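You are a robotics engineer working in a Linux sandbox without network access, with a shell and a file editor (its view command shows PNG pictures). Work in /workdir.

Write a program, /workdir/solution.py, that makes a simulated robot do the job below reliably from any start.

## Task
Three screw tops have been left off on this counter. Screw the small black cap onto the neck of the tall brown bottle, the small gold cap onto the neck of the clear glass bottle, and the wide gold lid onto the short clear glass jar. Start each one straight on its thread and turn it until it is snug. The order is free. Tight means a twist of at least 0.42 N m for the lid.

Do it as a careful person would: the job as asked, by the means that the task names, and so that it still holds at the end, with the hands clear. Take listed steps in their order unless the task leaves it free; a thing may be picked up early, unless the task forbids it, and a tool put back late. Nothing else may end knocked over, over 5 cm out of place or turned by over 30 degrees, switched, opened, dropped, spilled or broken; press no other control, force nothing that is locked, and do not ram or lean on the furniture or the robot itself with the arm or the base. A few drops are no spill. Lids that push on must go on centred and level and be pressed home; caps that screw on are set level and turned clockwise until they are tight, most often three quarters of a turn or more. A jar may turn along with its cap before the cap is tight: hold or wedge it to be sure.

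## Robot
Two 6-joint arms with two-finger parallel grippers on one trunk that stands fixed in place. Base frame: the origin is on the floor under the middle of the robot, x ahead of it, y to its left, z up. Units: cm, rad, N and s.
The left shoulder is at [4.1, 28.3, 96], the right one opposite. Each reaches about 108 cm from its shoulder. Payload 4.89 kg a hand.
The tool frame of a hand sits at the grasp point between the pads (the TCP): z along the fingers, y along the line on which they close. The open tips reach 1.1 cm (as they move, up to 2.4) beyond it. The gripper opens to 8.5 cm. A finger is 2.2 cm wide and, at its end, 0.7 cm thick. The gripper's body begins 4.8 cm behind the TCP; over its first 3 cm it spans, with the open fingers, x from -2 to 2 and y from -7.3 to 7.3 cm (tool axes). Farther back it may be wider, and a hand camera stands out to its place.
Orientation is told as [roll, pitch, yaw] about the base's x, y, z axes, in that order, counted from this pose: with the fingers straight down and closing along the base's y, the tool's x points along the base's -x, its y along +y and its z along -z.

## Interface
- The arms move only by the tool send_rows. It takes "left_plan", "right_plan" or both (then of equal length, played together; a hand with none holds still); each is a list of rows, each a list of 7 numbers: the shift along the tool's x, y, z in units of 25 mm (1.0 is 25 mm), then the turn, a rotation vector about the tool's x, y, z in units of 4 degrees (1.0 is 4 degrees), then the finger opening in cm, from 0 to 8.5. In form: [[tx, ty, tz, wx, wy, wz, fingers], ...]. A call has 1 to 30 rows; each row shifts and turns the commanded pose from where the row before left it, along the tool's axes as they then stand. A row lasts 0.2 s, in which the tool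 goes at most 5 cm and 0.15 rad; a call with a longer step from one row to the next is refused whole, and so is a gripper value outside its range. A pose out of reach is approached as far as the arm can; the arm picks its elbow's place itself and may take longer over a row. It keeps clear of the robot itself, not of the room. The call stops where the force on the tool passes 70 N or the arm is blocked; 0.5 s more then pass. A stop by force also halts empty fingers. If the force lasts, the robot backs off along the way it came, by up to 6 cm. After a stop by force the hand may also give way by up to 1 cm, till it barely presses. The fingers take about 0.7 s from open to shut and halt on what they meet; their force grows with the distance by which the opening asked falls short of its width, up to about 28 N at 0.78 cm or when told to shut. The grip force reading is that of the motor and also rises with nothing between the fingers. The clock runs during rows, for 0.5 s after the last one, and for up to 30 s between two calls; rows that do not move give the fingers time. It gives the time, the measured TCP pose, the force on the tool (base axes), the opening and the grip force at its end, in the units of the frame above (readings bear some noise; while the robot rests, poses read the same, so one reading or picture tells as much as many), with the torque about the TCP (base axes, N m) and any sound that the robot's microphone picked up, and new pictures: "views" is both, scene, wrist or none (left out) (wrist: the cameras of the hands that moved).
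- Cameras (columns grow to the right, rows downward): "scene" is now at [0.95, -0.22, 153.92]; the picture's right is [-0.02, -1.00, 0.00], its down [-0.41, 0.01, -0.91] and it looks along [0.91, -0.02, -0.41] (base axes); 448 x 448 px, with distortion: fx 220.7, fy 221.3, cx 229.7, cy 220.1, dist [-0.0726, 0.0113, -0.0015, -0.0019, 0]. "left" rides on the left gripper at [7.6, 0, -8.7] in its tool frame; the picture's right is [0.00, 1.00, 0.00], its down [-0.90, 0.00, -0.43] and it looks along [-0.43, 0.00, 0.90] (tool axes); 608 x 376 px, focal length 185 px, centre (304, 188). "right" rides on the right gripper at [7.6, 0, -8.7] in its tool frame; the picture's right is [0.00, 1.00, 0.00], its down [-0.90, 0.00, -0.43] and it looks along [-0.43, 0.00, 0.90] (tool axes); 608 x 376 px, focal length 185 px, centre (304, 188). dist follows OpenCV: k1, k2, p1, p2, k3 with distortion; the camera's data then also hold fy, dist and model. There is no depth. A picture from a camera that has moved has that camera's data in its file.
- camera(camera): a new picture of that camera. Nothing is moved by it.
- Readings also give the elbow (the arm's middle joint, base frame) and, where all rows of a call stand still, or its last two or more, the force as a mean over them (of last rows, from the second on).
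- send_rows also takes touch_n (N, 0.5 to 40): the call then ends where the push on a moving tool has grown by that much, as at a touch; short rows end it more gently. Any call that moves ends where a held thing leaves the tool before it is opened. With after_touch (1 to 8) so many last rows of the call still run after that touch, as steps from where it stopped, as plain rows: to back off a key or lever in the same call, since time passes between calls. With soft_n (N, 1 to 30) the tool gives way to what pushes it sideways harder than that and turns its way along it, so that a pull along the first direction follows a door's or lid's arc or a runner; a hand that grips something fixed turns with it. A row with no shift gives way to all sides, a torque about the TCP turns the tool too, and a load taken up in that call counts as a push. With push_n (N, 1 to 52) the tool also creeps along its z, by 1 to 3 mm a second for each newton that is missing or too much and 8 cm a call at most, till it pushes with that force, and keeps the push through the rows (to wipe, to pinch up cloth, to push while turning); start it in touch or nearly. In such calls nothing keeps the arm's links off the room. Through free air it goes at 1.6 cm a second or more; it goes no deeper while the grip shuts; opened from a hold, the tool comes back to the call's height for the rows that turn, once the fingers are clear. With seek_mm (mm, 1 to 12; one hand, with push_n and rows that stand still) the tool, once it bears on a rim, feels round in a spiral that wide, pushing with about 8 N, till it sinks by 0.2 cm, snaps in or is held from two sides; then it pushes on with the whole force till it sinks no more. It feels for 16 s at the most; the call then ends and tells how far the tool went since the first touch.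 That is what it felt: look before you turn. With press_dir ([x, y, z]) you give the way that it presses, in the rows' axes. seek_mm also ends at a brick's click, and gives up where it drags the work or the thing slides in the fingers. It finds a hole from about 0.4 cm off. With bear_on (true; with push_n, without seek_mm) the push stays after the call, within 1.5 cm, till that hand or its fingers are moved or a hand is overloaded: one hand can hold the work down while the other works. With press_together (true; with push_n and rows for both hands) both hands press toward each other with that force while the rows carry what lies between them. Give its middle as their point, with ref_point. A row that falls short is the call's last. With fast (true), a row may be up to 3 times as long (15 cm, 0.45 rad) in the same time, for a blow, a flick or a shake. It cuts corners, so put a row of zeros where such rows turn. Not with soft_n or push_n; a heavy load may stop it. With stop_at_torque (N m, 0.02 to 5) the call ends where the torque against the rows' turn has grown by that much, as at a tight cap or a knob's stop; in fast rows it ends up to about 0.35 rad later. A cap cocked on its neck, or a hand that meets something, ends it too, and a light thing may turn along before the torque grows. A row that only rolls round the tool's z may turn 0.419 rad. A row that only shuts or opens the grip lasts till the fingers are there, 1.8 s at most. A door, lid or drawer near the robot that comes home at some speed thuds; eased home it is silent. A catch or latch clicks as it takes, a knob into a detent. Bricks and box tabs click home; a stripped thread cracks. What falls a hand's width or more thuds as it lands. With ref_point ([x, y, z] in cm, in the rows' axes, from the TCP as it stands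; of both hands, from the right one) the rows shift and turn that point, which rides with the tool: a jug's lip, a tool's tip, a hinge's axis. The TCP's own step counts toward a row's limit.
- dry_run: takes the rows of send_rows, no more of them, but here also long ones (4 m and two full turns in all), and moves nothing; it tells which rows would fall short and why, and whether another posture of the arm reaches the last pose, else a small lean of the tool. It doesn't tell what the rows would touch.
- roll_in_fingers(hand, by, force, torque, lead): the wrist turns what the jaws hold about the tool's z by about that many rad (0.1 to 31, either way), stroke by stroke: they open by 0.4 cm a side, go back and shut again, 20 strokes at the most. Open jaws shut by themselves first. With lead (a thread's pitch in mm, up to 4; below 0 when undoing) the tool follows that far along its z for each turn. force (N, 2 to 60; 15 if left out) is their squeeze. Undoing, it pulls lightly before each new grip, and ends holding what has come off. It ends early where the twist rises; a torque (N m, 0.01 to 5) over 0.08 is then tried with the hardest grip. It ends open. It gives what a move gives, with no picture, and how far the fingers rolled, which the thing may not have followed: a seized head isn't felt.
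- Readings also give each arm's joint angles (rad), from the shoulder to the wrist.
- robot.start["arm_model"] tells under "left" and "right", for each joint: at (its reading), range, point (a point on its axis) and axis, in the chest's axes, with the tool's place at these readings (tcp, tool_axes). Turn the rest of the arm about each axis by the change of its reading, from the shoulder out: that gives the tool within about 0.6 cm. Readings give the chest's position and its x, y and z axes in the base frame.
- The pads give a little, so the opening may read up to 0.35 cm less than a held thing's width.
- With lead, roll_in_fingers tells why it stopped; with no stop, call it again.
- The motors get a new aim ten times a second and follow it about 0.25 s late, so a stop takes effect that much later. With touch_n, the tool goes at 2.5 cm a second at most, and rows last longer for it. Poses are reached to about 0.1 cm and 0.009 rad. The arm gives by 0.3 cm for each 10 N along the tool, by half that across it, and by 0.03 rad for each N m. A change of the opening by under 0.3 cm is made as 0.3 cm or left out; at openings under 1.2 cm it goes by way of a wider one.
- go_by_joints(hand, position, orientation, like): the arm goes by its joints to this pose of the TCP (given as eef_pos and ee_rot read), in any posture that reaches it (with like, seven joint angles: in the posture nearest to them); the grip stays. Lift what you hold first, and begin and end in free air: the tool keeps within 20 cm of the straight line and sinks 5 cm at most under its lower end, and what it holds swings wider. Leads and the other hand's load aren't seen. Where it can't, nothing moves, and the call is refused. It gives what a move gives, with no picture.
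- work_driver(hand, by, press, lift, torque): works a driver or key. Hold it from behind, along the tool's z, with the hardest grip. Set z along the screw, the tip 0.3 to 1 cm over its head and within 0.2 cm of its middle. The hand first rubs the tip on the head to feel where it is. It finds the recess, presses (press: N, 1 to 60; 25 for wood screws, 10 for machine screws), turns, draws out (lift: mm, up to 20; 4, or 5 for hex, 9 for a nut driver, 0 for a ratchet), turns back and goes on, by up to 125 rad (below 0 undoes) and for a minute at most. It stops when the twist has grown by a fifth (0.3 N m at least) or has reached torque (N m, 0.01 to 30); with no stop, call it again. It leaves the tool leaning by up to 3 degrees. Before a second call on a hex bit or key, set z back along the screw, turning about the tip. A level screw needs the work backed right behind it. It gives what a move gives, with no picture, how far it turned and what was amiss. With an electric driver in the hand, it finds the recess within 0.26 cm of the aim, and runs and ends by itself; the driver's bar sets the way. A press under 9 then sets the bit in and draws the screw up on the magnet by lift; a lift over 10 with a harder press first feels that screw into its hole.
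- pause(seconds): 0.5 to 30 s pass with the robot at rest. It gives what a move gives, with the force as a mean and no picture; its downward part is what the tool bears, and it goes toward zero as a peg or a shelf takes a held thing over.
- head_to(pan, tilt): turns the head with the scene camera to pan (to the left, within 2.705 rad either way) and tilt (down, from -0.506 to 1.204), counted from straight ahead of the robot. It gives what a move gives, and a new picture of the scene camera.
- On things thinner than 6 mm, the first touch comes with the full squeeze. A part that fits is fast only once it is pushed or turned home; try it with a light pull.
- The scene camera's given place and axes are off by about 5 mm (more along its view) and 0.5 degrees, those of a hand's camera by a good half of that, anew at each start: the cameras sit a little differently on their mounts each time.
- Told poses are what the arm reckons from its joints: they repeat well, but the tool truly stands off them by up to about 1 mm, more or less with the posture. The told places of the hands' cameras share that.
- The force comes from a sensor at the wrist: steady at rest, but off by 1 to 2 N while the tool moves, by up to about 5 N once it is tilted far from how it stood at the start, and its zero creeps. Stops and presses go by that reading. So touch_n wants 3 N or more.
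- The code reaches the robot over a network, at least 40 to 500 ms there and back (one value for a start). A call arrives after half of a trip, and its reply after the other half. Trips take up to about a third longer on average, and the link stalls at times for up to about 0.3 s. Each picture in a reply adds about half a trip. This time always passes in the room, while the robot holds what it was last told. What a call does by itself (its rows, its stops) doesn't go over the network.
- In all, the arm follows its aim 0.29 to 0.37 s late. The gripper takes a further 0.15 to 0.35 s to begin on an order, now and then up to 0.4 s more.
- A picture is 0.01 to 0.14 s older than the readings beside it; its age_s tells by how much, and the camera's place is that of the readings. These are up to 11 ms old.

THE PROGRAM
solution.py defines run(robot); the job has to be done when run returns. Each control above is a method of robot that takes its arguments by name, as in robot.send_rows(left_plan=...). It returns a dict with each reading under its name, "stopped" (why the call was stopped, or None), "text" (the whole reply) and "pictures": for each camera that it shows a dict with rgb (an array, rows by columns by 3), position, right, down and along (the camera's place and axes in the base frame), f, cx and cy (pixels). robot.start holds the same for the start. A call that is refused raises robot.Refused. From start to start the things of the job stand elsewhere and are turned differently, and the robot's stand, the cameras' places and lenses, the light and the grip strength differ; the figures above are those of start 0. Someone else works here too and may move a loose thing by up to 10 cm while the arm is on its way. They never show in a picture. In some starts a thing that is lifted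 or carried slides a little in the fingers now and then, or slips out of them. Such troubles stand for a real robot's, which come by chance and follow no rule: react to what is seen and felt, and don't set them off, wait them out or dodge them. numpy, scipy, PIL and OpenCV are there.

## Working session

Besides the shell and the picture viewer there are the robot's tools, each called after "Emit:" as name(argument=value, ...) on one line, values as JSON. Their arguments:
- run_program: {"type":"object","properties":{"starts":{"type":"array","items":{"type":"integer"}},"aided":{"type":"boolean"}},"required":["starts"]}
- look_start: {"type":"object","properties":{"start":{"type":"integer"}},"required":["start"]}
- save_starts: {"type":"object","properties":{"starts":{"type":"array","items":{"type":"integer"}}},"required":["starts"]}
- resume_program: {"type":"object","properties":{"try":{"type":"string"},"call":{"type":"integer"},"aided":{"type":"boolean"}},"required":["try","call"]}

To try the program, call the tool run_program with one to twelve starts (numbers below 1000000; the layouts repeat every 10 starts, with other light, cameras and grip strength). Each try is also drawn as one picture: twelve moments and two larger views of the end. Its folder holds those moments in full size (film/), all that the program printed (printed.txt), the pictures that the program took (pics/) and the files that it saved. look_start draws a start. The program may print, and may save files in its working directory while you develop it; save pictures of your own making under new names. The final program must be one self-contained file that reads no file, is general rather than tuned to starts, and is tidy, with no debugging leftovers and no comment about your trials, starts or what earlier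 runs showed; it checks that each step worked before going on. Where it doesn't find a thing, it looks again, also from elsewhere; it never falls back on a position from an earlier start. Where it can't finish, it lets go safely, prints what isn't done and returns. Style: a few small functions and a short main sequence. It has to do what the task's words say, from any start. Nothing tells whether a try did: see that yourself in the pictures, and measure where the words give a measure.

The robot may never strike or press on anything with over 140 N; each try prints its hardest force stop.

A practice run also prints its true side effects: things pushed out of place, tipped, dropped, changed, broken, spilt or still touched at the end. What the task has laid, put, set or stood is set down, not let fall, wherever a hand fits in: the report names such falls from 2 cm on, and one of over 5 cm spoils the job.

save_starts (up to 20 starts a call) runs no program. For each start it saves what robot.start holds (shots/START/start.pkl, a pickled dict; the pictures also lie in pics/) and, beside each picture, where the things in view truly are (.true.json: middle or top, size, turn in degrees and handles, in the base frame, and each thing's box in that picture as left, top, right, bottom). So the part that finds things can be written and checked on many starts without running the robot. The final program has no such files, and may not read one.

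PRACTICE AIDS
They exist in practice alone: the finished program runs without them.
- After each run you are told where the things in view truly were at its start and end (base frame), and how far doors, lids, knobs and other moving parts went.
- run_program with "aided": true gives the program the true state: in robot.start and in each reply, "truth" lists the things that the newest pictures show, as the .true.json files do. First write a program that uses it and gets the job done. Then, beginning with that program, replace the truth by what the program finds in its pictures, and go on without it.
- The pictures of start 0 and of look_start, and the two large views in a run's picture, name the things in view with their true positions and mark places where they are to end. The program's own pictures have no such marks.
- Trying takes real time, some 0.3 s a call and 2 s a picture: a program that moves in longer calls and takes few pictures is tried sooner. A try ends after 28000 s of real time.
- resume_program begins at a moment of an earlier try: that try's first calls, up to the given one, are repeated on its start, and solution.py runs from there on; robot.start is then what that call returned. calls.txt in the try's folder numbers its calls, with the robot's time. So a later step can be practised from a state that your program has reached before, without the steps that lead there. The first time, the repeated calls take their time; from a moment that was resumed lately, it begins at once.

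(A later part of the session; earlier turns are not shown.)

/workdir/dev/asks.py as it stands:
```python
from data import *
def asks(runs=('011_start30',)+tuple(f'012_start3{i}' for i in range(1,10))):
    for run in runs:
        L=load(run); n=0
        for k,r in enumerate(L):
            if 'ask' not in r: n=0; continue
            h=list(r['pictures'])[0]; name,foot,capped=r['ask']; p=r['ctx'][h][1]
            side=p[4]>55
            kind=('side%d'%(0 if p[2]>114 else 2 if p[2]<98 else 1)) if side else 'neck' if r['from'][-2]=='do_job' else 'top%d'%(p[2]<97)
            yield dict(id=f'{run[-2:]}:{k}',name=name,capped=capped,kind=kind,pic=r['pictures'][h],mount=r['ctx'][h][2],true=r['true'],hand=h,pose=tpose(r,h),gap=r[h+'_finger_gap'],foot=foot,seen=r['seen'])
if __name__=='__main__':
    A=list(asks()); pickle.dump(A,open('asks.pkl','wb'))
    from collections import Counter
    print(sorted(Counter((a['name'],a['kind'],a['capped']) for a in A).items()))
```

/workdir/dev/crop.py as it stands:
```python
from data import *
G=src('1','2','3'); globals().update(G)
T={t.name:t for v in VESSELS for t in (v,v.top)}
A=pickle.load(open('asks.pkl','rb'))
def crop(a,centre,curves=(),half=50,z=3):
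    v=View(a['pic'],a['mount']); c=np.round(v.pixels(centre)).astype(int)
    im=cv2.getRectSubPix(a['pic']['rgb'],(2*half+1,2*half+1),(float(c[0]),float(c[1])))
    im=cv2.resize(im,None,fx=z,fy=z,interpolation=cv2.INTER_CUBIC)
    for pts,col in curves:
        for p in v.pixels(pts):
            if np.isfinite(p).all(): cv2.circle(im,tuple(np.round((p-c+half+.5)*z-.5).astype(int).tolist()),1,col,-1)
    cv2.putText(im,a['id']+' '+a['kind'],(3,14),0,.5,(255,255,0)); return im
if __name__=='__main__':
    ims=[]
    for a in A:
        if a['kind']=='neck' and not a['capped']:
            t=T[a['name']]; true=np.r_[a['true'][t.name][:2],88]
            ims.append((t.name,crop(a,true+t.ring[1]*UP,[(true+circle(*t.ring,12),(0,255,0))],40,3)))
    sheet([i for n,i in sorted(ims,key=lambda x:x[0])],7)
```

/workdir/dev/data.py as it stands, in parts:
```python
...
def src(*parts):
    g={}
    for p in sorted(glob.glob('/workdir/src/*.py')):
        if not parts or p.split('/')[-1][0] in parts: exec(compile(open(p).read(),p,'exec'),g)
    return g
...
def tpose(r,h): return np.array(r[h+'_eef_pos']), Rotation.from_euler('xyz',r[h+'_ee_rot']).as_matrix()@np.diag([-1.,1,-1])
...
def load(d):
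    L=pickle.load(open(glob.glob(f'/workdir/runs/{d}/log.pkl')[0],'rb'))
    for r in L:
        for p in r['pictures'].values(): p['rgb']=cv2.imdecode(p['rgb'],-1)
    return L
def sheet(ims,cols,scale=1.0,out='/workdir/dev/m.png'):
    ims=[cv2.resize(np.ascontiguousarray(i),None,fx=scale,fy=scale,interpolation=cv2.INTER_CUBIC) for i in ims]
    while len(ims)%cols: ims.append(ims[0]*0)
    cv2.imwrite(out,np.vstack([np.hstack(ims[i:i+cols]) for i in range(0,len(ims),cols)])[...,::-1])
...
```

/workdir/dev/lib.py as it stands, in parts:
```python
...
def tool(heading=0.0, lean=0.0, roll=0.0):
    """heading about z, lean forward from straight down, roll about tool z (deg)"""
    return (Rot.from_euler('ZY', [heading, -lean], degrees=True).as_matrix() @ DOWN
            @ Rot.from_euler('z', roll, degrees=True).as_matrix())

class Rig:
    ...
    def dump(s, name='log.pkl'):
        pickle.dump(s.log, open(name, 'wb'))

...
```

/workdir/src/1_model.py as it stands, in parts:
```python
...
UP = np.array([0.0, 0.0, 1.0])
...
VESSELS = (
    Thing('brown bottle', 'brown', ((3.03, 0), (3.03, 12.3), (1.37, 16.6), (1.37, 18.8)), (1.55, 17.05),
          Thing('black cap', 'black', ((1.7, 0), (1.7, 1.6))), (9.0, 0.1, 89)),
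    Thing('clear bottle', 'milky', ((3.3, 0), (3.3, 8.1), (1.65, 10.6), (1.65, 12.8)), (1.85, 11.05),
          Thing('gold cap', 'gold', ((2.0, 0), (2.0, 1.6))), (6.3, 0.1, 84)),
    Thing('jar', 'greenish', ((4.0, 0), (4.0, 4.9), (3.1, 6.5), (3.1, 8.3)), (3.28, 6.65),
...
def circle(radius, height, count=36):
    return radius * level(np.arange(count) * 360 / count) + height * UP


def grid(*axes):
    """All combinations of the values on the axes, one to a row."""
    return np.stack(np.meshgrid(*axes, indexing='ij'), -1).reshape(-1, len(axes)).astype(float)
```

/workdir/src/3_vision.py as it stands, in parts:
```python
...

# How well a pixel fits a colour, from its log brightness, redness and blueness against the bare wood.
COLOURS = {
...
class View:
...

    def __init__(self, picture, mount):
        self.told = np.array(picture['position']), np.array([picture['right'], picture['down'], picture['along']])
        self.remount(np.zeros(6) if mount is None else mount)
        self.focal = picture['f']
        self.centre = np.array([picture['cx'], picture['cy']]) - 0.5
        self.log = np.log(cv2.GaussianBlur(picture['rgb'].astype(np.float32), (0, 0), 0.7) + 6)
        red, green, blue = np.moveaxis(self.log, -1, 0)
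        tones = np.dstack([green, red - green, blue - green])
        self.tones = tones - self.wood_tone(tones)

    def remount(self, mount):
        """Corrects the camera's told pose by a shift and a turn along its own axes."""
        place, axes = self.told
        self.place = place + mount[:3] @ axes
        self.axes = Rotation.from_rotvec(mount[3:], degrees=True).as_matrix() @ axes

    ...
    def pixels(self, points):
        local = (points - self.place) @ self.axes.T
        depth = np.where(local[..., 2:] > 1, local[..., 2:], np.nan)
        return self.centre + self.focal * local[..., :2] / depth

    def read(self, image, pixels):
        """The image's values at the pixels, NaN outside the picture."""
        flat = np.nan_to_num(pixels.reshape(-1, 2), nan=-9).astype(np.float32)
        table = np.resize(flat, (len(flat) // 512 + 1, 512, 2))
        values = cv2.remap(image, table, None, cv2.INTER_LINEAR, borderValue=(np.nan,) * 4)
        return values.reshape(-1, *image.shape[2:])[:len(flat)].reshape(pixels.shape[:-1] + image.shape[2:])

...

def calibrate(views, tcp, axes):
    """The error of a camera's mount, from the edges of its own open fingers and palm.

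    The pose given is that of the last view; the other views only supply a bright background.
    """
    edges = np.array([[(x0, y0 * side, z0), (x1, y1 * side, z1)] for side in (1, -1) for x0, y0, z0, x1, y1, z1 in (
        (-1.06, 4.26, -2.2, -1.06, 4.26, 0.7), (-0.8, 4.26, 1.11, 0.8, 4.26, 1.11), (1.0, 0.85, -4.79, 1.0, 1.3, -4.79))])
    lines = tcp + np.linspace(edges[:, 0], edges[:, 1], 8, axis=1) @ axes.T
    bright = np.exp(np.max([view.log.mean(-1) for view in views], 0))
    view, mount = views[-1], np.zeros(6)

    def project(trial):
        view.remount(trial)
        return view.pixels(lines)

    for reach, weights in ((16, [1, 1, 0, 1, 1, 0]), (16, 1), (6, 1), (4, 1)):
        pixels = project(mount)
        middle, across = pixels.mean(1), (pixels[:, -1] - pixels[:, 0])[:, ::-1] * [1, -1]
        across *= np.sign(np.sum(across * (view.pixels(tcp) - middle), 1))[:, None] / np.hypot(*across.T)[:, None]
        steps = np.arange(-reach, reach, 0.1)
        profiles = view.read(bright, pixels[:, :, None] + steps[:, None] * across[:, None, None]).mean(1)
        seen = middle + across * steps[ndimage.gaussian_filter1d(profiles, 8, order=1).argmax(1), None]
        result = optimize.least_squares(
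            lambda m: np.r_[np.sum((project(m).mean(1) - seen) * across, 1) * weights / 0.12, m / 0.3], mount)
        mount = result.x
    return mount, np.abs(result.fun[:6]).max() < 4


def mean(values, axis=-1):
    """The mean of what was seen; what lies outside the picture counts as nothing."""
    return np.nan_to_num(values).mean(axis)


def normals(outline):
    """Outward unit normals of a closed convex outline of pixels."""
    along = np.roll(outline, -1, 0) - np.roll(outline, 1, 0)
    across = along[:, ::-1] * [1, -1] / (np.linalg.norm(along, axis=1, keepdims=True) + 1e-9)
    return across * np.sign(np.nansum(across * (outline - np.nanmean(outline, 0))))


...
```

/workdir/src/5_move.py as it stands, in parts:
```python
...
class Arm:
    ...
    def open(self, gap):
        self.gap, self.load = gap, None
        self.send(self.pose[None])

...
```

```bash
cd /workdir && for i in 1 2 3 4 5 6 7 8 9; do echo == 3$i; grep -E "held |touch|seek" runs/012_start3$i/notes.txt | cut -c1-110 | grep -v TROUBLE; done
```

```text
== 31
[87 #13] held gold cap [0.08 0.02 2.6 ] tilt 0.0
[92 #14] held gold cap [ 0.03 -0.02  2.58] tilt 1.0
[95 #14] touch -0.1
[268 #29] held black cap [-0.    0.09  2.78] tilt 0.0
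[273 #30] held black cap [0.03 0.09 2.91] tilt 0.0
[276 #30] touch 0.05
[490 #48] held jar [-4.09 -0.01  1.41] tilt 0.0
[601 #62] held jar [-4.2   0.03  1.31] tilt 0.0
[710 #76] held jar [-4.06  0.05  1.5 ] tilt 0.0
[822 #90] held jar [-4.1   0.04  1.46] tilt 0.0
[932 #104] held jar [-4.4   0.09  1.48] tilt 0.0
[1043 #118] held jar [-4.13  0.12  1.41] tilt 0.0
== 32
[85 #13] held gold cap [-0.15 -0.02  2.59] tilt 0.0
[90 #14] held gold cap [-0.11  0.03  2.53] tilt 0.0
[93 #14] touch 0.77
[110 #14] TEXT ['the right tool went since the first touch: [-0.21, -0.41, 0.03]']
[110 #14] seek [-0.13 -0.47 -0.11] None
[316 #31] held black cap [0.09 0.04 2.61] tilt 0.0
[322 #32] held black cap [ 0.13 -0.03  2.66] tilt 0.0
[325 #32] touch -0.15
[388 #36] held brown bottle [-8.95 -0.11  0.36] tilt 0.0
== 33
[94 #13] held gold cap [-0.01 -0.    2.54] tilt 0.0
[101 #14] held gold cap [0.   0.09 2.58] tilt 1.0
[105 #14] touch -0.18
[328 #31] held gold lid [ 0.15 -0.03  1.95] tilt 1.0
[334 #32] held gold lid [0.16 0.04 1.9 ] tilt 1.0
[338 #32] touch -0.07
[568 #50] held black cap [-0.19 -0.    2.73] tilt 0.0
[574 #51] held black cap [-0.17 -0.08  2.78] tilt 0.0
[578 #51] touch -0.04
== 34
[146 #24] held gold cap [0.07 0.01 2.69] tilt 0.0
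[151 #25] held gold cap [ 0.01 -0.01  2.64] tilt 0.0
[154 #25] touch 0.96
[158 #25] TEXT ['the right tool went since the first touch: [0.01, -0.16, -0.93]']
[158 #25] seek [-0.03 -0.08  0.02] stopped in row 3 (right hand): it sank and bears again, or is held from two
[336 #40] held black cap [0.11 0.03 2.62] tilt 0.0
[348 #41] held black cap [ 0.13 -0.02  2.7 ] tilt 0.0
[351 #41] touch 0.82
[370 #41] TEXT ['the left tool went since the first touch: [0.57, -0.09, 0.02]']
[370 #41] seek [ 0.37 -0.19 -0.08] None
[581 #59] held gold lid [0.05 0.01 2.06] tilt 0.0
[587 #60] held gold lid [ 0.09 -0.03  2.1 ] tilt 0.0
[590 #60] touch 0.84
[608 #60] TEXT ['the right tool went since the first touch: [0.05, 0.01, -0.03]']
[608 #60] seek [ 0.03 -0.01  0.02] None
== 35
[126 #15] held gold lid [-0.22 -0.02  2.26] tilt 0.0
[131 #16] held gold lid [-0.11 -0.11  2.27] tilt 1.0
[134 #16] touch 1.08
[152 #16] TEXT ['the right tool went since the first touch: [0.1, -0.14, 0.01]']
[152 #16] seek [ 0.22 -0.23  0.22] None
[321 #31] held black cap [-0.25 -0.03  2.93] tilt 0.0
[334 #32] held black cap [-0.06  0.    2.66] tilt 1.0
[337 #32] touch -0.07
[569 #51] held gold cap [-0.1  -0.    2.61] tilt 0.0
[574 #52] held gold cap [-0.1  -0.07  2.35] tilt 0.0
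[577 #52] touch -0.35
== 36
[102 #13] held gold cap [-0.13  0.05  2.68] tilt 0.0
[109 #14] held gold cap [-0.16  0.01  2.63] tilt 0.0
[113 #14] touch -0.02
[406 #34] held black cap [-0.1  -0.01  2.65] tilt 0.0
[418 #35] held black cap [0.03 0.02 2.65] tilt 1.0
[422 #35] touch 0.87
[428 #35] TEXT ['the left tool went since the first touch: [0.14, 0.14, -0.95]']
[428 #35] seek [ 0.02  0.06 -0.1 ] stopped in row 3 (left hand): it sank and bears again, or is held from two 
[668 #52] held gold lid [-0.17  0.12  1.99] tilt 0.0
[675 #53] held gold lid [-0.06  0.06  2.04] tilt 1.0
[680 #53] touch -0.04
== 37
[82 #13] held gold cap [-0.02  0.01  2.54] tilt 0.0
[87 #14] held gold cap [0.01 0.   2.54] tilt 0.0
[90 #14] touch -0.11
[257 #29] held black cap [ 0.05 -0.09  2.88] tilt 0.0
[262 #30] held black cap [ 0.05 -0.09  2.91] tilt 0.0
[265 #30] touch 0.14
[423 #45] held gold lid [-0.   -0.02  1.8 ] tilt 0.0
[428 #46] held gold lid [-0.02  0.05  1.84] tilt 0.0
[431 #46] touch 0.63
[434 #46] TEXT ['the right tool went since the first touch: [0.02, 0.04, -0.83]']
[434 #46] seek [ 0.04 -0.01 -0.2 ] stopped in row 3 (right hand): it sank and bears again, or is held from two
[503 #50] held jar [-4.15 -0.04  1.54] tilt 0.0
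== 38
[92 #13] held gold cap [0.   0.05 2.64] tilt 0.0
[98 #14] held gold cap [-0.03  0.08  2.66] tilt 0.0
[102 #14] touch -0.08
[329 #31] held gold lid [0.11 0.   2.27] tilt 0.0
[338 #32] held gold lid [0.03 0.03 2.21] tilt 0.0
[342 #32] touch 0.21
[562 #50] held black cap [-0.32 -0.05  2.84] tilt 0.0
[568 #51] held black cap [-0.28  0.01  2.8 ] tilt 0.0
[571 #51] touch 1.03
[577 #51] TEXT ['the left tool went since the first touch: [0.01, 0.2, -0.94]']
[577 #51] seek [0.29 0.22 0.1 ] stopped in row 3 (left hand): it sank and bears again, or is held from two sid
== 39
[98 #13] held gold cap [ 0.16 -0.01  2.57] tilt 0.0
[104 #14] held gold cap [ 0.11 -0.04  2.14] tilt 0.0
[108 #14] touch 0.42
[126 #14] TEXT ['the right tool went since the first touch: [0.04, -0.15, -0.01]']
[126 #14] seek [-0.14 -0.02 -0.53] None
[368 #32] held jar [-3.91 -0.12  2.65] tilt 0.0
[484 #45] held gold lid [-0.02  0.07  2.16] tilt 0.0
[493 #46] held gold lid [-0.06 -0.04  2.17] tilt 0.0
[497 #46] touch 0.97
[515 #46] TEXT ['the left tool went since the first touch: [0.38, -0.09, 0.0]']
[515 #46] seek [0.48 0.   0.13] None
[704 #61] held black cap [ 0.2  -0.04  2.6 ] tilt 0.0
[710 #62] held black cap [ 0.21 -0.02  2.62] tilt 0.0
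[713 #62] touch 0.8
[721 #62] TEXT ['the left tool went since the first touch: [-0.25, 0.15, -0.94]']
[721 #62] seek [-0.2  -0.02 -0.16] stopped in row 3 (left hand): it sank and bears again, or is held from two 
```

```bash
cd /workdir/dev && cat >> asks.py <<'EOF'
    H=[]
    for run in ('011_start30',)+tuple(f'012_start3{i}' for i in range(1,10)):
        for k,r in enumerate(load(run)):
            h=list(r['pictures'])[0]; ld=r['ctx'][h][0]
            if ld and 'ask' not in r and ('cap' in ld or 'lid' in ld):
                H.append(dict(id=f'{run[-2:]}:{k}',name=ld,capped=False,kind='held%d'%(r['from'][-2]=='set_on'),pic=r['pictures'][h],mount=r['ctx'][h][2],true=r['true'],hand=h,pose=tpose(r,h),gap=r[h+'_finger_gap']))
    pickle.dump(H,open('held.pkl','wb'))
EOF
python asks.py >/dev/null && python - <<'EOF'
from crop import *
H=pickle.load(open('held.pkl','rb'))
ims=[]
for a in H:
    if a['id'][:2] in('35','37','39','32'):
        t=T[a['name']]; true=a['true'][t.name][:3]
        ims.append(crop(a,a['pose'][0]+a['pose'][1][:,2]*1.2,[],66,2))
sheet(ims,6)
EOF
```

```text
(no output)
```

View /workdir/dev/m.png

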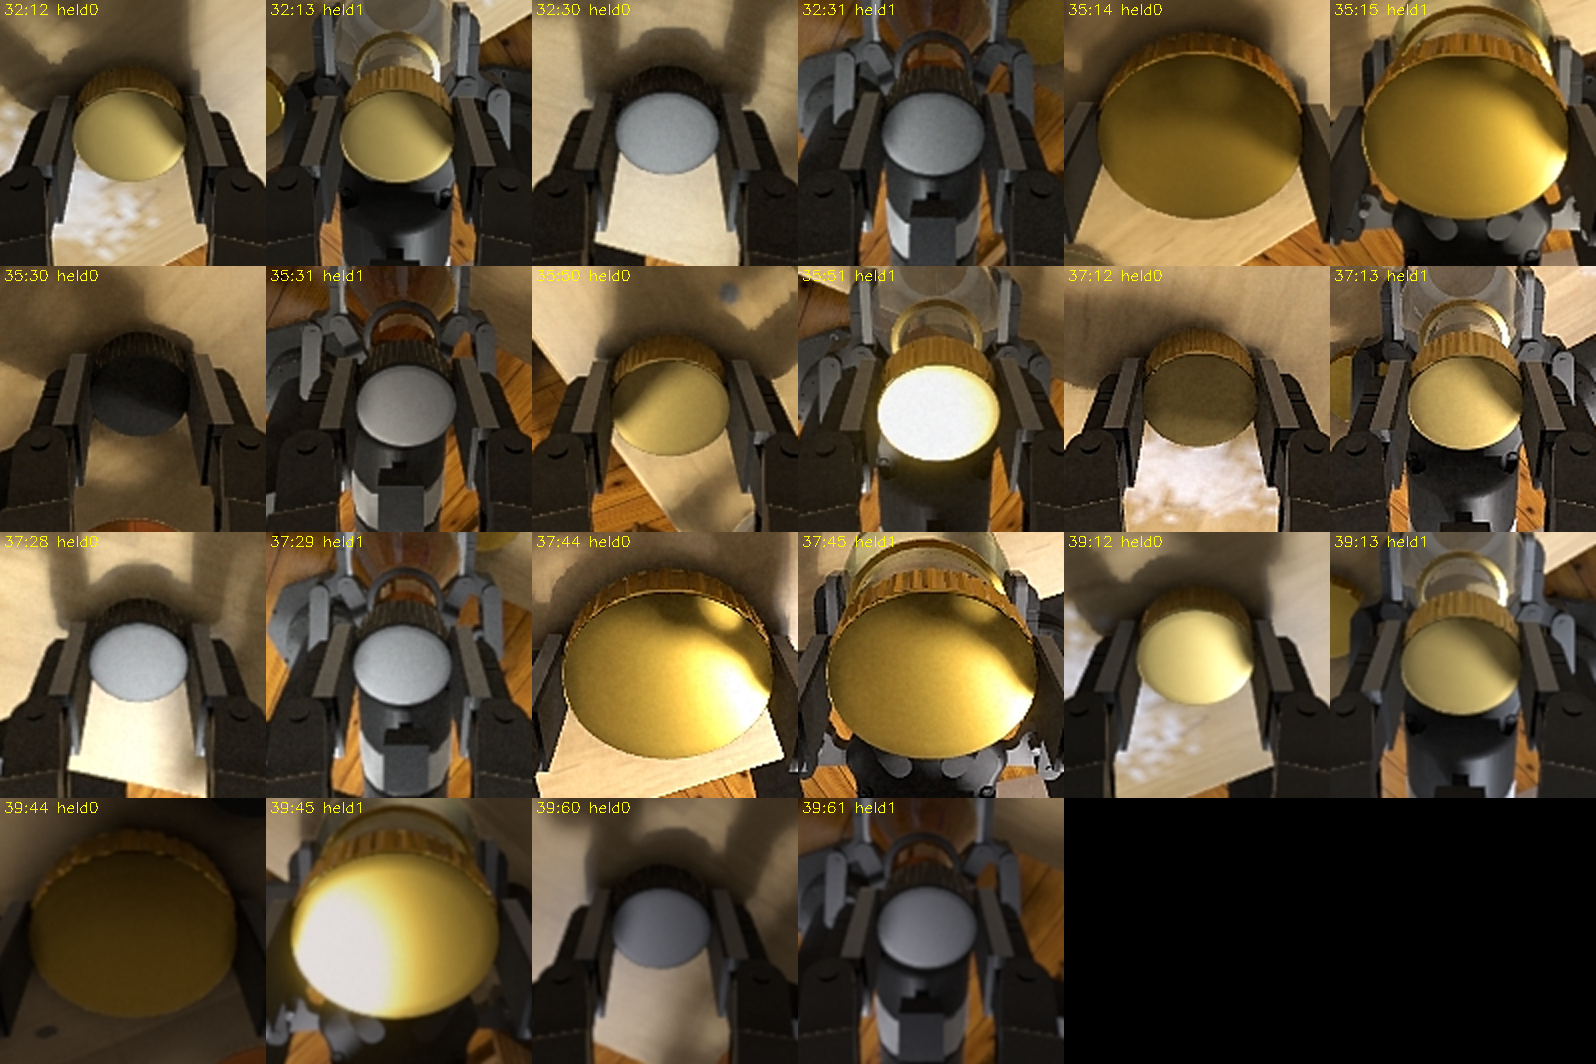

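```bash
cd /workdir && python - <<'EOF'
s=open('src/3_vision.py').read()
s=s.replace('''    def __init__(self, picture, mount):
        self.told = np.array(picture['position']), np.array([picture['right'], picture['down'], picture['along']])
        self.remount(np.zeros(6) if mount is None else mount)
''','''    def __init__(self, picture, tcp, tool, mount):
        self.tcp, self.tool = tcp, tool
        self.told = tcp + tool @ CAMERA, np.array([picture['right'], picture['down'], picture['along']])
        self.remount(mount)
''')
s=s.replace('''# How well a pixel fits''','''CAMERA = np.array([7.63, 0.0, -8.67])

# How well a pixel fits''')
s=s.replace('''def calibrate(views, tcp, axes):
    """The error of a camera's mount, from the edges of its own open fingers and palm.

    The pose given is that of the last view; the other views only supply a bright background.
    """
''','''def calibrate(views):
    """The error of a camera's mount, from the edges of its own open fingers and palm in some views."""
''')
s=s.replace('''    lines = tcp + np.linspace(edges[:, 0], edges[:, 1], 8, axis=1) @ axes.T
    bright = np.exp(np.max([view.log.mean(-1) for view in views], 0))
    view, mount = views[-1], np.zeros(6)
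''','''    bright = np.exp(np.max([view.log.mean(-1) for view in views], 0))
    view, mount = views[-1], np.zeros(6)
    lines = view.tcp + np.linspace(edges[:, 0], edges[:, 1], 8, axis=1) @ view.tool.T
''')
s=s.replace("view.pixels(tcp) - middle","view.pixels(view.tcp) - middle")
s=s.replace("    return mount, np.abs(result.fun[:6]).max() < 4","    return mount, np.abs(result.fun[:6]).max()")
open('src/3_vision.py','w').write(s)
EOF
cd dev && cat > asks.py <<'EOF'
from data import *
G=src('1','2','3')
RUNS=('011_start30',)+tuple(f'012_start3{i}' for i in range(1,10))
def mounts(L):
    M={}
    for h in ('left','right'):
        rs=[r for r in L[:6] if h in r['pictures']]
        M[h],bad=G['calibrate']([G['View'](r['pictures'][h],*tpose(r,h),np.zeros(6)) for r in rs]); print(h,M[h],round(bad,1),end=' ')
    print(); return M
def asks(runs):
    for run in runs:
        L=load(run); M=mounts(L); last=None
        for k,r in enumerate(L):
            h=list(r['pictures'])[0]; p=r['ctx'][h][1]; ld=r['ctx'][h][0]
            d=dict(id=f"{run.split('start')[1]}:{k}",pic=r['pictures'][h],mount=M[h],true=r['true'],hand=h,pose=tpose(r,h),gap=r[h+'_finger_gap'],seen=r['seen'])
            if r['from'][-2]=='survey': yield dict(d,kind='survey',name='',capped=False)
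            elif 'ask' in r:
                name,foot,capped=r['ask']; side=p[4]>55
                kind=('side%d'%(0 if p[2]>114 else 2 if p[2]<98 else 1)) if side else 'neck' if r['from'][-2]=='do_job' else 'top%d'%(p[2]<97)
                yield dict(d,name=name,capped=capped,kind=kind,foot=foot)
            elif ld and ('cap' in ld or 'lid' in ld): yield dict(d,name=ld,capped=False,kind='held%d'%(r['from'][-2]=='set_on'))
if __name__=='__main__':
    pickle.dump(list(asks(RUNS)),open('asks.pkl','wb'))
EOF
python asks.py; sed -i "s/v=View(a\['pic'\],a\['mount'\])/v=view(a)/" crop.py && sed -i "s/^def crop/def view(a): return View(a['pic'],*a['pose'],a['mount'])\ndef crop/" crop.py
cat > x1.py <<'EOF'
from crop import *
from collections import defaultdict
def steps(view,points,feet,reach):
    out=normals(view.pixels(feet.mean(0)+points))*reach; al=out[:,::-1]*[1,-1]
    on=view.pixels(feet[:,None]+points)
    return [view.read(view.log,on+o) for o in (out,-out,al,-al)]+[view.read(view.log,on)]
def size(d,w): 
    m=d.mean(-1,keepdims=True); return np.sqrt(m[...,0]**2+w*w*((d-m)**2).sum(-1))
def mk(kind,w,k,tang,reach=1.2):
    def score(view,top,feet):
        rim=circle(top.radius-.05,top.height-.02,48); s=0
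        if kind!='face':
            near=rim[:,:2]@(view.place-feet.mean(0))[:2]/top.radius**2
            hull=rim.copy(); hull[near>1,2]=.05
        for pts in {'face':[rim],'hull':kind=='hull' and [hull],'both':kind=='both' and [rim,hull]}[kind]:
            o,i,a,b,_=steps(view,pts,feet,reach); d=size(o-i,w)-tang*size(a-b,w)
            s=s+mean(d/(abs(d)+k))
        return s/(1+(kind=='both'))
    return score
def fit2(score,v,t,foot,span,rise=0):
    for part in (1,.3,.08):
        st=np.linspace(-1,1,13)*part; feet=foot+grid(st*span,st*span,st*rise if rise else [0]); s=score(v,t,feet); foot=feet[s.argmax()]
    return foot,s.max()
if __name__=='__main__':
  D=[(a,view(a)) for a in A if a['kind'] in('top0','top1') or a['kind']=='neck' and a['capped']]
  for args in [('face',1,.4,1),('hull',1,.4,1),('both',1,.4,1),('both',2.5,.4,1),('both',2.5,.4,0),('both',2.5,.15,1),('face',2.5,.4,1),('hull',2.5,.4,1)]:
    R=defaultdict(list); sc=mk(*args)
    for a,v in D:
        t=T[a['name']]; t=t.top or t; true=a['true'][t.name][:3]
        f,s=fit2(sc,v,t,true+[.3,-.2,0],1.2)
        d=true-v.place; d[2]=0; d/=np.linalg.norm(d)
        R[t.name,a['kind']].append(((f-true)@d,np.cross(d,f-true)[2],s))
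    print(args)
    for k,x in sorted(R.items()):
        x=np.array(x); print('  ',k,'depth',np.percentile(x[:,0],[0,50,100]),'lat',np.percentile(x[:,1],[0,100]),'score',np.percentile(x[:,2],[0,50]))
EOF
python x1.py
```

```text
left [ 0.1  -0.15  0.29 -0.15 -0.09 -0.05] 0.3 right [ 0.11  0.11  0.11 -0.09 -0.05 -0.08] 0.3 
left [-0.01  0.22  0.04 -0.05 -0.04 -0.08] 0.2 right [ 0.07 -0.13 -0.19 -0.04 -0.05  0.07] 0.4 
left [ 0.07 -0.14  0.49 -0.18  0.29  0.22] 0.8 right [-0.09 -0.25 -0.43  0.01  0.19  0.23] 0.4 
left [ 0.17 -0.04  0.48 -0.06 -0.03  0.03] 0.1 right [-0.06 -0.26  0.69 -0.08 -0.05 -0.11] 0.1 
left [-0.17  0.3  -0.42 -0.06  0.05  0.04] 0.3 right [-0.17 -0.35  0.16 -0.04  0.11  0.13] 0.1 
left [-0.34 -0.01  0.12 -0.09 -0.13 -0.25] 0.6 right [ 0.25 -0.18 -0.08  0.05 -0.06 -0.04] 0.2 
left [ 0.04 -0.01  0.04 -0.01 -0.02  0.29] 0.8 right [-0.2  -0.17 -0.11 -0.06  0.08  0.05] 0.1 
left [ 0.1  -0.23 -0.01 -0.3   0.01  0.13] 0.6 right [-0.22 -0.14 -0.3   0.09 -0.12 -0.06] 0.9 
left [-0.18 -0.16  0.38 -0.16  0.01 -0.02] 0.3 right [-0.11  0.17 -0.53  0.19 -0.02 -0.06] 0.3 
left [-0.05 -0.12 -0.21 -0.16 -0.17 -0.12] 0.8 right [ 0.2  -0.07 -0.13 -0.12 -0.14 -0.2 ] 0.3 
('face', 1, 0.4, 1)
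   ('black cap', 'neck') depth [-0.08  0.05  0.22] lat [-0.1   0.14] score [0.37 0.43]
   ('black cap', 'top0') depth [-0.32 -0.14 -0.09] lat [-0.12  0.27] score [0.48 0.53]
   ('black cap', 'top1') depth [-0.09  0.01  0.13] lat [-0.06  0.14] score [0.43 0.49]
   ('gold cap', 'neck') depth [-0.08  0.05  0.28] lat [-0.1   0.16] score [0.51 0.61]
   ('gold cap', 'top0') depth [-0.61  0.04  0.53] lat [-1.01  1.03] score [0.32 0.36]
   ('gold cap', 'top1') depth [-0.13 -0.05  0.15] lat [-0.09  0.14] score [0.35 0.42]
   ('gold lid', 'neck') depth [-0.13  0.07  0.25] lat [-0.18  0.16] score [0.43 0.5 ]
   ('gold lid', 'top0') depth [-0.27  0.01  0.3 ] lat [-0.13  0.27] score [0.36 0.44]
   ('gold lid', 'top1') depth [-0.17  0.07  0.18] lat [-0.11  0.2 ] score [0.35 0.44]
('hull', 1, 0.4, 1)
   ('black cap', 'neck') depth [-0.12  0.02  1.03] lat [-0.11  0.1 ] score [0.33 0.4 ]
   ('black cap', 'top0') depth [-0.14 -0.03  0.06] lat [-0.12  0.28] score [0.5  0.55]
   ('black cap', 'top1') depth [-0.11 -0.02  0.08] lat [-0.06  0.17] score [0.43 0.5 ]
   ('gold cap', 'neck') depth [-0.14 -0.02  0.21] lat [-0.1   0.16] score [0.47 0.56]
   ('gold cap', 'top0') depth [-0.13  0.25  0.5 ] lat [-0.36  0.95] score [0.31 0.34]
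   ('gold cap', 'top1') depth [-0.18 -0.06  0.13] lat [-0.11  0.15] score [0.34 0.37]
   ('gold lid', 'neck') depth [-0.19 -0.05  0.08] lat [-0.17  0.15] score [0.46 0.56]
   ('gold lid', 'top0') depth [-0.16 -0.03  0.52] lat [-0.13  0.23] score [0.36 0.44]
   ('gold lid', 'top1') depth [-0.14 -0.06  0.06] lat [-0.12  0.15] score [0.33 0.42]
('both', 1, 0.4, 1)
   ('black cap', 'neck') depth [-0.1   0.02  0.19] lat [-0.1   0.14] score [0.36 0.4 ]
   ('black cap', 'top0') depth [-0.23 -0.08  0.04] lat [-0.12  0.24] score [0.48 0.53]
   ('black cap', 'top1') depth [-0.08 -0.01  0.11] lat [-0.06  0.16] score [0.43 0.5 ]
   ('gold cap', 'neck') depth [-0.13  0.01  0.22] lat [-0.11  0.15] score [0.49 0.58]
   ('gold cap', 'top0') depth [-0.45  0.01  0.51] lat [-0.96  0.99] score [0.29 0.33]
   ('gold cap', 'top1') depth [-0.15 -0.06  0.14] lat [-0.11  0.15] score [0.36 0.4 ]
   ('gold lid', 'neck') depth [-0.15 -0.03  0.1 ] lat [-0.18  0.17] score [0.42 0.52]
   ('gold lid', 'top0') depth [-0.22 -0.06  0.2 ] lat [-0.13  0.24] score [0.36 0.43]
   ('gold lid', 'top1') depth [-0.17 -0.02  0.1 ] lat [-0.1   0.18] score [0.34 0.42]
('both', 2.5, 0.4, 1)
   ('black cap', 'neck') depth [-0.12  0.01  0.19] lat [-0.1   0.13] score [0.41 0.44]
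   ('black cap', 'top0') depth [-0.13 -0.05  0.09] lat [-0.12  0.23] score [0.55 0.59]
   ('black cap', 'top1') depth [-0.11 -0.02  0.08] lat [-0.06  0.14] score [0.5  0.55]
   ('gold cap', 'neck') depth [-0.13  0.02  0.21] lat [-0.11  0.15] score [0.52 0.62]
   ('gold cap', 'top0') depth [-0.4  -0.13  0.14] lat [-0.22  0.29] score [0.38 0.42]
   ('gold cap', 'top1') depth [-0.12 -0.05  0.15] lat [-0.11  0.15] score [0.46 0.51]
   ('gold lid', 'neck') depth [-0.16 -0.04  0.08] lat [-0.18  0.16] score [0.5  0.59]
   ('gold lid', 'top0') depth [-0.27 -0.08  0.2 ] lat [-0.17  0.24] score [0.51 0.61]
   ('gold lid', 'top1') depth [-0.18  0.01  0.09] lat [-0.09  0.22] score [0.48 0.59]
('both', 2.5, 0.4, 0)
   ('black cap', 'neck') depth [-0.12  0.02  0.18] lat [-0.1   0.16] score [0.49 0.53]
   ('black cap', 'top0') depth [-0.13 -0.04  0.09] lat [-0.13  0.23] score [0.6  0.64]
   ('black cap', 'top1') depth [-0.11 -0.03  0.08] lat [-0.06  0.14] score [0.54 0.6 ]
   ('gold cap', 'neck') depth [-0.13  0.01  0.21] lat [-0.12  0.15] score [0.58 0.67]
   ('gold cap', 'top0') depth [-0.36 -0.12  0.09] lat [-0.27  0.2 ] score [0.47 0.51]
   ('gold cap', 'top1') depth [-0.15 -0.06  0.13] lat [-0.1   0.14] score [0.53 0.58]
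   ('gold lid', 'neck') depth [-0.16 -0.01  0.23] lat [-0.14  0.16] score [0.59 0.67]
   ('gold lid', 'top0') depth [-0.24  0.04  0.22] lat [-0.1   0.21] score [0.57 0.66]
   ('gold lid', 'top1') depth [-0.18  0.01  0.08] lat [-0.1   0.17] score [0.54 0.65]
('both', 2.5, 0.15, 1)
   ('black cap', 'neck') depth [-0.1   0.01  0.19] lat [-0.1   0.15] score [0.59 0.64]
   ('black cap', 'top0') depth [-0.11 -0.05  0.11] lat [-0.12  0.23] score [0.76 0.79]
   ('black cap', 'top1') depth [-0.11 -0.03  0.08] lat [-0.06  0.14] score [0.72 0.76]
   ('gold cap', 'neck') depth [-0.13  0.01  0.21] lat [-0.11  0.15] score [0.73 0.8 ]
   ('gold cap', 'top0') depth [-0.38 -0.12  0.14] lat [-0.22  0.29] score [0.59 0.63]
   ('gold cap', 'top1') depth [-0.12 -0.05  0.16] lat [-0.14  0.17] score [0.67 0.72]
   ('gold lid', 'neck') depth [-0.23 -0.05  0.09] lat [-0.18  0.17] score [0.69 0.75]
   ('gold lid', 'top0') depth [-0.28 -0.06  0.25] lat [-0.17  0.25] score [0.72 0.79]
   ('gold lid', 'top1') depth [-0.16  0.05  0.19] lat [-0.09  0.2 ] score [0.68 0.77]
('face', 2.5, 0.4, 1)
   ('black cap', 'neck') depth [-0.11  0.04  0.21] lat [-0.09  0.14] score [0.42 0.45]
   ('black cap', 'top0') depth [-0.17 -0.08  0.09] lat [-0.13  0.23] score [0.56 0.6 ]
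   ('black cap', 'top1') depth [-0.11 -0.03  0.1 ] lat [-0.07  0.13] score [0.52 0.57]
   ('gold cap', 'neck') depth [-0.1   0.05  0.28] lat [-0.1   0.15] score [0.54 0.64]
   ('gold cap', 'top0') depth [-0.5  -0.18  0.24] lat [-0.27  0.11] score [0.38 0.43]
   ('gold cap', 'top1') depth [-0.13 -0.05  0.15] lat [-0.09  0.15] score [0.44 0.51]
   ('gold lid', 'neck') depth [-0.11  0.07  0.26] lat [-0.13  0.16] score [0.49 0.57]
   ('gold lid', 'top0') depth [-0.38 -0.03  0.27] lat [-0.16  0.25] score [0.49 0.63]
   ('gold lid', 'top1') depth [-0.41  0.07  0.19] lat [-0.09  0.2 ] score [0.47 0.59]
('hull', 2.5, 0.4, 1)
   ('black cap', 'neck') depth [-0.12 -0.01  0.95] lat [-0.1   0.12] score [0.35 0.45]
   ('black cap', 'top0') depth [-0.13 -0.01  0.1 ] lat [-0.12  0.25] score [0.54 0.59]
   ('black cap', 'top1') depth [-0.11 -0.02  0.07] lat [-0.05  0.16] score [0.48 0.54]
   ('gold cap', 'neck') depth [-0.23 -0.07  0.19] lat [-0.11  0.22] score [0.52 0.62]
   ('gold cap', 'top0') depth [-0.29 -0.14  0.16] lat [-0.22  0.22] score [0.41 0.43]
   ('gold cap', 'top1') depth [-0.18 -0.05  0.15] lat [-0.12  0.16] score [0.49 0.53]
   ('gold lid', 'neck') depth [-0.23 -0.16  0.01] lat [-0.1   0.24] score [0.58 0.65]
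   ('gold lid', 'top0') depth [-0.16 -0.04  0.21] lat [-0.13  0.24] score [0.54 0.62]
   ('gold lid', 'top1') depth [-0.18 -0.07  0.05] lat [-0.1   0.16] score [0.5  0.61]
```

```bash
cd /workdir/dev && cat > x2.py <<'EOF'
from x1 import *
def hull(view,foot,circles,n=48):
    pts=np.vstack([circle(r,h,48) for r,h in circles]); px=np.nan_to_num(view.pixels(foot+pts)).astype(np.float32)
    o=cv2.convexHull(px,returnPoints=False)[:,0]; o=np.r_[o,o[0]]
    L=np.r_[0,np.cumsum(np.linalg.norm(np.diff(px[o],axis=0),axis=1))]
    return np.stack([np.interp(np.linspace(0,L[-1],n,endpoint=False),L,c) for c in pts[o].T],-1)
def soft(d,k): return mean(d/(abs(d)+k))
def step(view,pts,feet,k=.3,w=2.5):
    o,i,a,b,_=steps(view,pts,feet,1.2); return soft(size(o-i,w)-size(a-b,w),k)
def lift(d,w):
    m=d.mean(-1,keepdims=True); return np.concatenate([m,w*(d-m)],-1)
def ridge(view,vessel,feet,k=.3,w=2.5,dr=0,dz=0):
    ring=circle(vessel.ring[0]+dr,vessel.ring[1]+dz,48)
    reach = 1.8 + 0.17 * view.focal / np.linalg.norm(feet.mean(0) + ring.mean(0) - view.place)
    o,i,a,b,on=steps(view,ring,feet,reach)
    d=size(o+i-2*on,w)/2-size(o-i,w)/2
    return soft(d,k)
def mk2(wb,wr,**kw):
    def score(view,t,feet,capped=False):
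        m=feet.mean(0); s=wb*step(view,hull(view,m,t.profile[:3]),feet) if wb else 0
        if not capped: return s+wr*ridge(view,t,feet,**kw)
        f=feet+(t.height-1.1)*UP; r=t.top.radius-.05
        return s+wr*(step(view,hull(view,f.mean(0),[(r,.05),(r,t.top.height)]),f)+step(view,circle(r,t.top.height,48),f))/2
    return score
if __name__=='__main__':
  D=[(a,view(a)) for a in A if a['kind'][:4]=='side' or a['kind']=='neck' and not a['capped']]
  for args,kw in [((1,0),{}),((0,1),{}),((.5,.5),{})]:
    R=defaultdict(list); sc=mk2(*args,**kw)
    for a,v in D:
        t=T[a['name']]; true=np.r_[a['true'][t.name][:2],88]
        f,s=fit2(lambda v,t,f:sc(v,t,f,a['capped']),v,t,true+[.3,-.2,0],1.2)
        d=true-v.place; d[2]=0; d/=np.linalg.norm(d)
        R[t.name,a['kind'],a['capped']].append(((f-true)@d,np.cross(d,f-true)[2],s))
    print(args,kw)
    for k,x in sorted(R.items()):
        x=np.array(x); print('  ',k,'depth',np.percentile(x[:,0],[0,50,100]),'lat',np.percentile(x[:,1],[0,100]),'score',np.percentile(x[:,2],[0,50]))
EOF
python x2.py
```

```text
(1, 0) {}
   ('brown bottle', 'neck', False) depth [0.07 0.35 0.54] lat [-0.08  0.19] score [0.45 0.52]
   ('brown bottle', 'side0', False) depth [0.2  1.05 1.52] lat [-0.33  0.28] score [0.27 0.31]
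   ('brown bottle', 'side0', True) depth [-0.26  0.8   1.73] lat [-0.17  0.38] score [0.24 0.3 ]
   ('brown bottle', 'side1', False) depth [0.09 0.46 1.49] lat [-0.25  0.2 ] score [0.4  0.44]
   ('brown bottle', 'side1', True) depth [-0.69  0.52  0.56] lat [-0.1   0.23] score [0.39 0.44]
   ('brown bottle', 'side2', False) depth [0.08 0.33 0.98] lat [-0.17  0.17] score [0.47 0.51]
   ('brown bottle', 'side2', True) depth [0.17 0.36 0.42] lat [-0.03  0.21] score [0.49 0.51]
   ('clear bottle', 'neck', False) depth [0.03 0.21 0.82] lat [-0.52  0.12] score [0.39 0.42]
   ('clear bottle', 'side0', False) depth [0.1  0.39 1.47] lat [-0.18  0.12] score [0.14 0.28]
   ('clear bottle', 'side0', True) depth [0.24 0.44 1.91] lat [-0.22  0.13] score [0.17 0.36]
   ('clear bottle', 'side1', False) depth [0.2  0.41 0.59] lat [-0.12  0.12] score [0.27 0.32]
   ('clear bottle', 'side1', True) depth [0.06 0.14 0.35] lat [-0.11  0.16] score [0.31 0.38]
   ('clear bottle', 'side2', False) depth [0.2  0.34 0.96] lat [-0.19  0.13] score [0.22 0.25]
   ('clear bottle', 'side2', True) depth [0.21 0.42 0.52] lat [-0.11  0.08] score [0.21 0.31]
   ('jar', 'neck', False) depth [-0.04  0.57  1.08] lat [-0.21  0.32] score [0.4  0.48]
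   ('jar', 'side0', False) depth [-0.06  0.23  0.49] lat [-0.34  0.1 ] score [0.36 0.38]
   ('jar', 'side0', True) depth [2.05 2.05 2.05] lat [0.05 0.05] score [0.48 0.48]
   ('jar', 'side1', False) depth [-0.01  0.11  0.24] lat [-0.28  0.09] score [0.36 0.4 ]
   ('jar', 'side1', True) depth [0.27 0.27 0.27] lat [0.13 0.13] score [0.23 0.23]
   ('jar', 'side2', False) depth [0.12 0.25 0.56] lat [-0.28  0.09] score [0.31 0.35]
   ('jar', 'side2', True) depth [0.31 0.31 0.31] lat [0.05 0.05] score [0.27 0.27]
(0, 1) {}
   ('brown bottle', 'neck', False) depth [-0.13  0.06  0.22] lat [-0.09  0.14] score [0.4  0.46]
   ('brown bottle', 'side0', False) depth [-0.13  0.13  0.3 ] lat [-0.3   0.09] score [0.2  0.44]
   ('brown bottle', 'side0', True) depth [-0.33 -0.25 -0.2 ] lat [-0.11  0.13] score [0.6  0.66]
   ('brown bottle', 'side1', False) depth [-0.06  0.08  0.37] lat [-0.22  0.06] score [0.22 0.42]
   ('brown bottle', 'side1', True) depth [-0.68 -0.54 -0.53] lat [-0.05  0.07] score [0.55 0.56]
   ('brown bottle', 'side2', False) depth [-1.53  0.2   2.19] lat [-2.58  0.05] score [-0.21  0.69]
   ('brown bottle', 'side2', True) depth [0.93 1.01 1.93] lat [-0.11  0.04] score [0.33 0.44]
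   ('clear bottle', 'neck', False) depth [-0.06  0.08  0.2 ] lat [-0.08  0.16] score [0.51 0.59]
   ('clear bottle', 'side0', False) depth [-0.17  0.05  0.3 ] lat [-0.13  0.1 ] score [0.31 0.55]
   ('clear bottle', 'side0', True) depth [-0.52 -0.09 -0.02] lat [-0.12  0.15] score [0.5  0.56]
   ('clear bottle', 'side1', False) depth [-0.1   0.06  0.39] lat [-0.12  0.06] score [0.42 0.52]
   ('clear bottle', 'side1', True) depth [-0.66 -0.33 -0.23] lat [-0.08  0.1 ] score [0.61 0.65]
   ('clear bottle', 'side2', False) depth [-0.12  0.3   0.89] lat [-0.18  0.05] score [0.38 0.48]
   ('clear bottle', 'side2', True) depth [-1.07 -0.49 -0.27] lat [-0.06  0.1 ] score [0.29 0.42]
   ('jar', 'neck', False) depth [-0.    0.09  0.16] lat [-0.14  0.19] score [0.6  0.68]
   ('jar', 'side0', False) depth [-0.05  0.1   0.23] lat [-0.36  0.12] score [0.57 0.59]
   ('jar', 'side0', True) depth [-0.11 -0.11 -0.11] lat [0.12 0.12] score [0.75 0.75]
   ('jar', 'side1', False) depth [-0.04  0.08  0.22] lat [-0.32  0.09] score [0.62 0.64]
   ('jar', 'side1', True) depth [-0.1 -0.1 -0.1] lat [0.05 0.05] score [0.76 0.76]
   ('jar', 'side2', False) depth [-0.07  0.09  0.47] lat [-0.21  0.08] score [0.59 0.63]
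   ('jar', 'side2', True) depth [-0.24 -0.24 -0.24] lat [-0.03 -0.03] score [0.66 0.66]
(0.5, 0.5) {}
   ('brown bottle', 'neck', False) depth [-0.11  0.09  0.44] lat [-0.08  0.14] score [0.41 0.44]
   ('brown bottle', 'side0', False) depth [-0.13  0.14  0.29] lat [-0.32  0.12] score [0.21 0.31]
   ('brown bottle', 'side0', True) depth [-0.29 -0.28 -0.16] lat [-0.14  0.13] score [0.41 0.44]
   ('brown bottle', 'side1', False) depth [-0.04  0.09  0.39] lat [-0.22  0.07] score [0.33 0.41]
   ('brown bottle', 'side1', True) depth [-0.68 -0.61 -0.53] lat [-0.04  0.12] score [0.45 0.45]
   ('brown bottle', 'side2', False) depth [-0.6   0.24  1.56] lat [-0.17  0.15] score [-0.02  0.57]
   ('brown bottle', 'side2', True) depth [0.97 1.07 2.03] lat [-0.11  0.11] score [0.39 0.41]
   ('clear bottle', 'neck', False) depth [-0.04  0.1   0.25] lat [-0.09  0.16] score [0.43 0.5 ]
   ('clear bottle', 'side0', False) depth [-0.13  0.08  0.36] lat [-0.14  0.11] score [0.3  0.38]
   ('clear bottle', 'side0', True) depth [-0.46 -0.12  0.17] lat [-0.17  0.14] score [0.31 0.41]
   ('clear bottle', 'side1', False) depth [-0.04  0.14  0.4 ] lat [-0.12  0.08] score [0.33 0.4 ]
   ('clear bottle', 'side1', True) depth [-0.64 -0.26 -0.2 ] lat [-0.07  0.16] score [0.4  0.46]
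   ('clear bottle', 'side2', False) depth [0.01 0.29 0.72] lat [-0.17  0.05] score [0.3  0.35]
   ('clear bottle', 'side2', True) depth [-0.95 -0.17  0.28] lat [-0.06  0.17] score [0.2  0.25]
   ('jar', 'neck', False) depth [-0.    0.11  0.13] lat [-0.14  0.2 ] score [0.5  0.56]
   ('jar', 'side0', False) depth [-0.07  0.1   0.18] lat [-0.36  0.11] score [0.45 0.48]
   ('jar', 'side0', True) depth [0.15 0.15 0.15] lat [0.02 0.02] score [0.47 0.47]
   ('jar', 'side1', False) depth [-0.04  0.09  0.22] lat [-0.32  0.08] score [0.49 0.51]
   ('jar', 'side1', True) depth [-0.05 -0.05 -0.05] lat [0.11 0.11] score [0.44 0.44]
   ('jar', 'side2', False) depth [-0.07  0.14  0.49] lat [-0.26  0.08] score [0.44 0.47]
   ('jar', 'side2', True) depth [-0.21 -0.21 -0.21] lat [-0.01 -0.01] score [0.39 0.39]
```

```bash
cd /workdir/dev && cat > x3.py <<'EOF'
from x2 import *
D=[(a,view(a)) for a in A if a['kind'][:4]=='side' or a['kind']=='neck']
J=grid([-.1,0,.1],[-.1,0,.1],[0])
for t in VESSELS:
    U=[(v,np.r_[a['true'][t.name][:2],88]+J,a) for a,v in D if a['name']==t.name]
    P=grid(np.arange(-.2,.21,.05),np.arange(-.3,.31,.05))
    s=[np.mean([ridge(v,t,f,dr=p[0],dz=p[1]).max() for v,f,a in U if not a['capped']]) for p in P]; print(t.name,'ring',P[np.argmax(s)],max(s))
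    prof=[[t.radius-.2,0],[t.radius,.4],*map(list,t.profile[1:3])]
    def sc(pr): return np.mean([step(v,hull(v,f.mean(0),pr),f).max() for v,f,a in U if a['kind']!='neck'])
    best=sc(prof); print(' start',best,sc(t.profile[:3]))
    for it in range(3):
        for i,j in [(0,0),(1,0),(1,1),(2,0),(2,1),(3,0),(3,1)]:
            for d in (.05,-.05,.15,-.15,.4,-.4):
                q=[list(x) for x in prof]; q[i][j]+=d*(2 if j else 1); s=sc(q)
                if s>best+.0005: best,prof=s,q
    print(' ',np.round(prof,2).tolist(),best)
    C=[(v,f,a) for v,f,a in U if a['capped'] and a['kind']!='neck']
    P=grid(np.arange(-.2,.11,.05),np.arange(-.4,.31,.05))
    s=[np.mean([step(v,circle(t.top.radius+p[0],t.height-1.2+t.top.height+p[1],48),f).max() for v,f,a in C]) for p in P]; print('  face',P[np.argmax(s)],max(s))
    s=[np.mean([step(v,hull(v,f.mean(0),[(t.top.radius+p[0],t.height-1.2+p[1]),(t.top.radius+p[0],t.height-1.25+t.top.height)]),f).max() for v,f,a in C]) for p in P]; print('  bottom',P[np.argmax(s)],max(s))
EOF
time python x3.py
```

```text
brown bottle ring [-0.05  0.05] 0.42956048
 start 0.37509397 0.3571073
  [[2.63, 0.0], [3.03, 2.7], [3.03, 12.0], [1.12, 17.0]] 0.43471572
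  face [-0.05 -0.15] 0.44585884
  bottom [-0.05  0.05] 0.6624892
clear bottle ring [-0.05  0.1 ] 0.5004758
 start 0.27624398 0.24989925
  [[3.0, 0.0], [3.25, 0.5], [3.2, 8.6], [2.05, 10.2]] 0.31292406
  face [-0.1 -0.1] 0.49448073
  bottom [-0.05 -0.4 ] 0.640637
jar ring [-0.1  0.1] 0.66365886
 start 0.37410128 0.3352004
  [[3.75, 0.0], [4.0, 0.5], [4.0, 4.8], [3.55, 6.6]] 0.4018875
  face [-0. -0.] 0.6800372
  bottom [ 0.05 -0.05] 0.7570343
real	0m19.386s
user	0m18.342s
sys	0m1.168s
```

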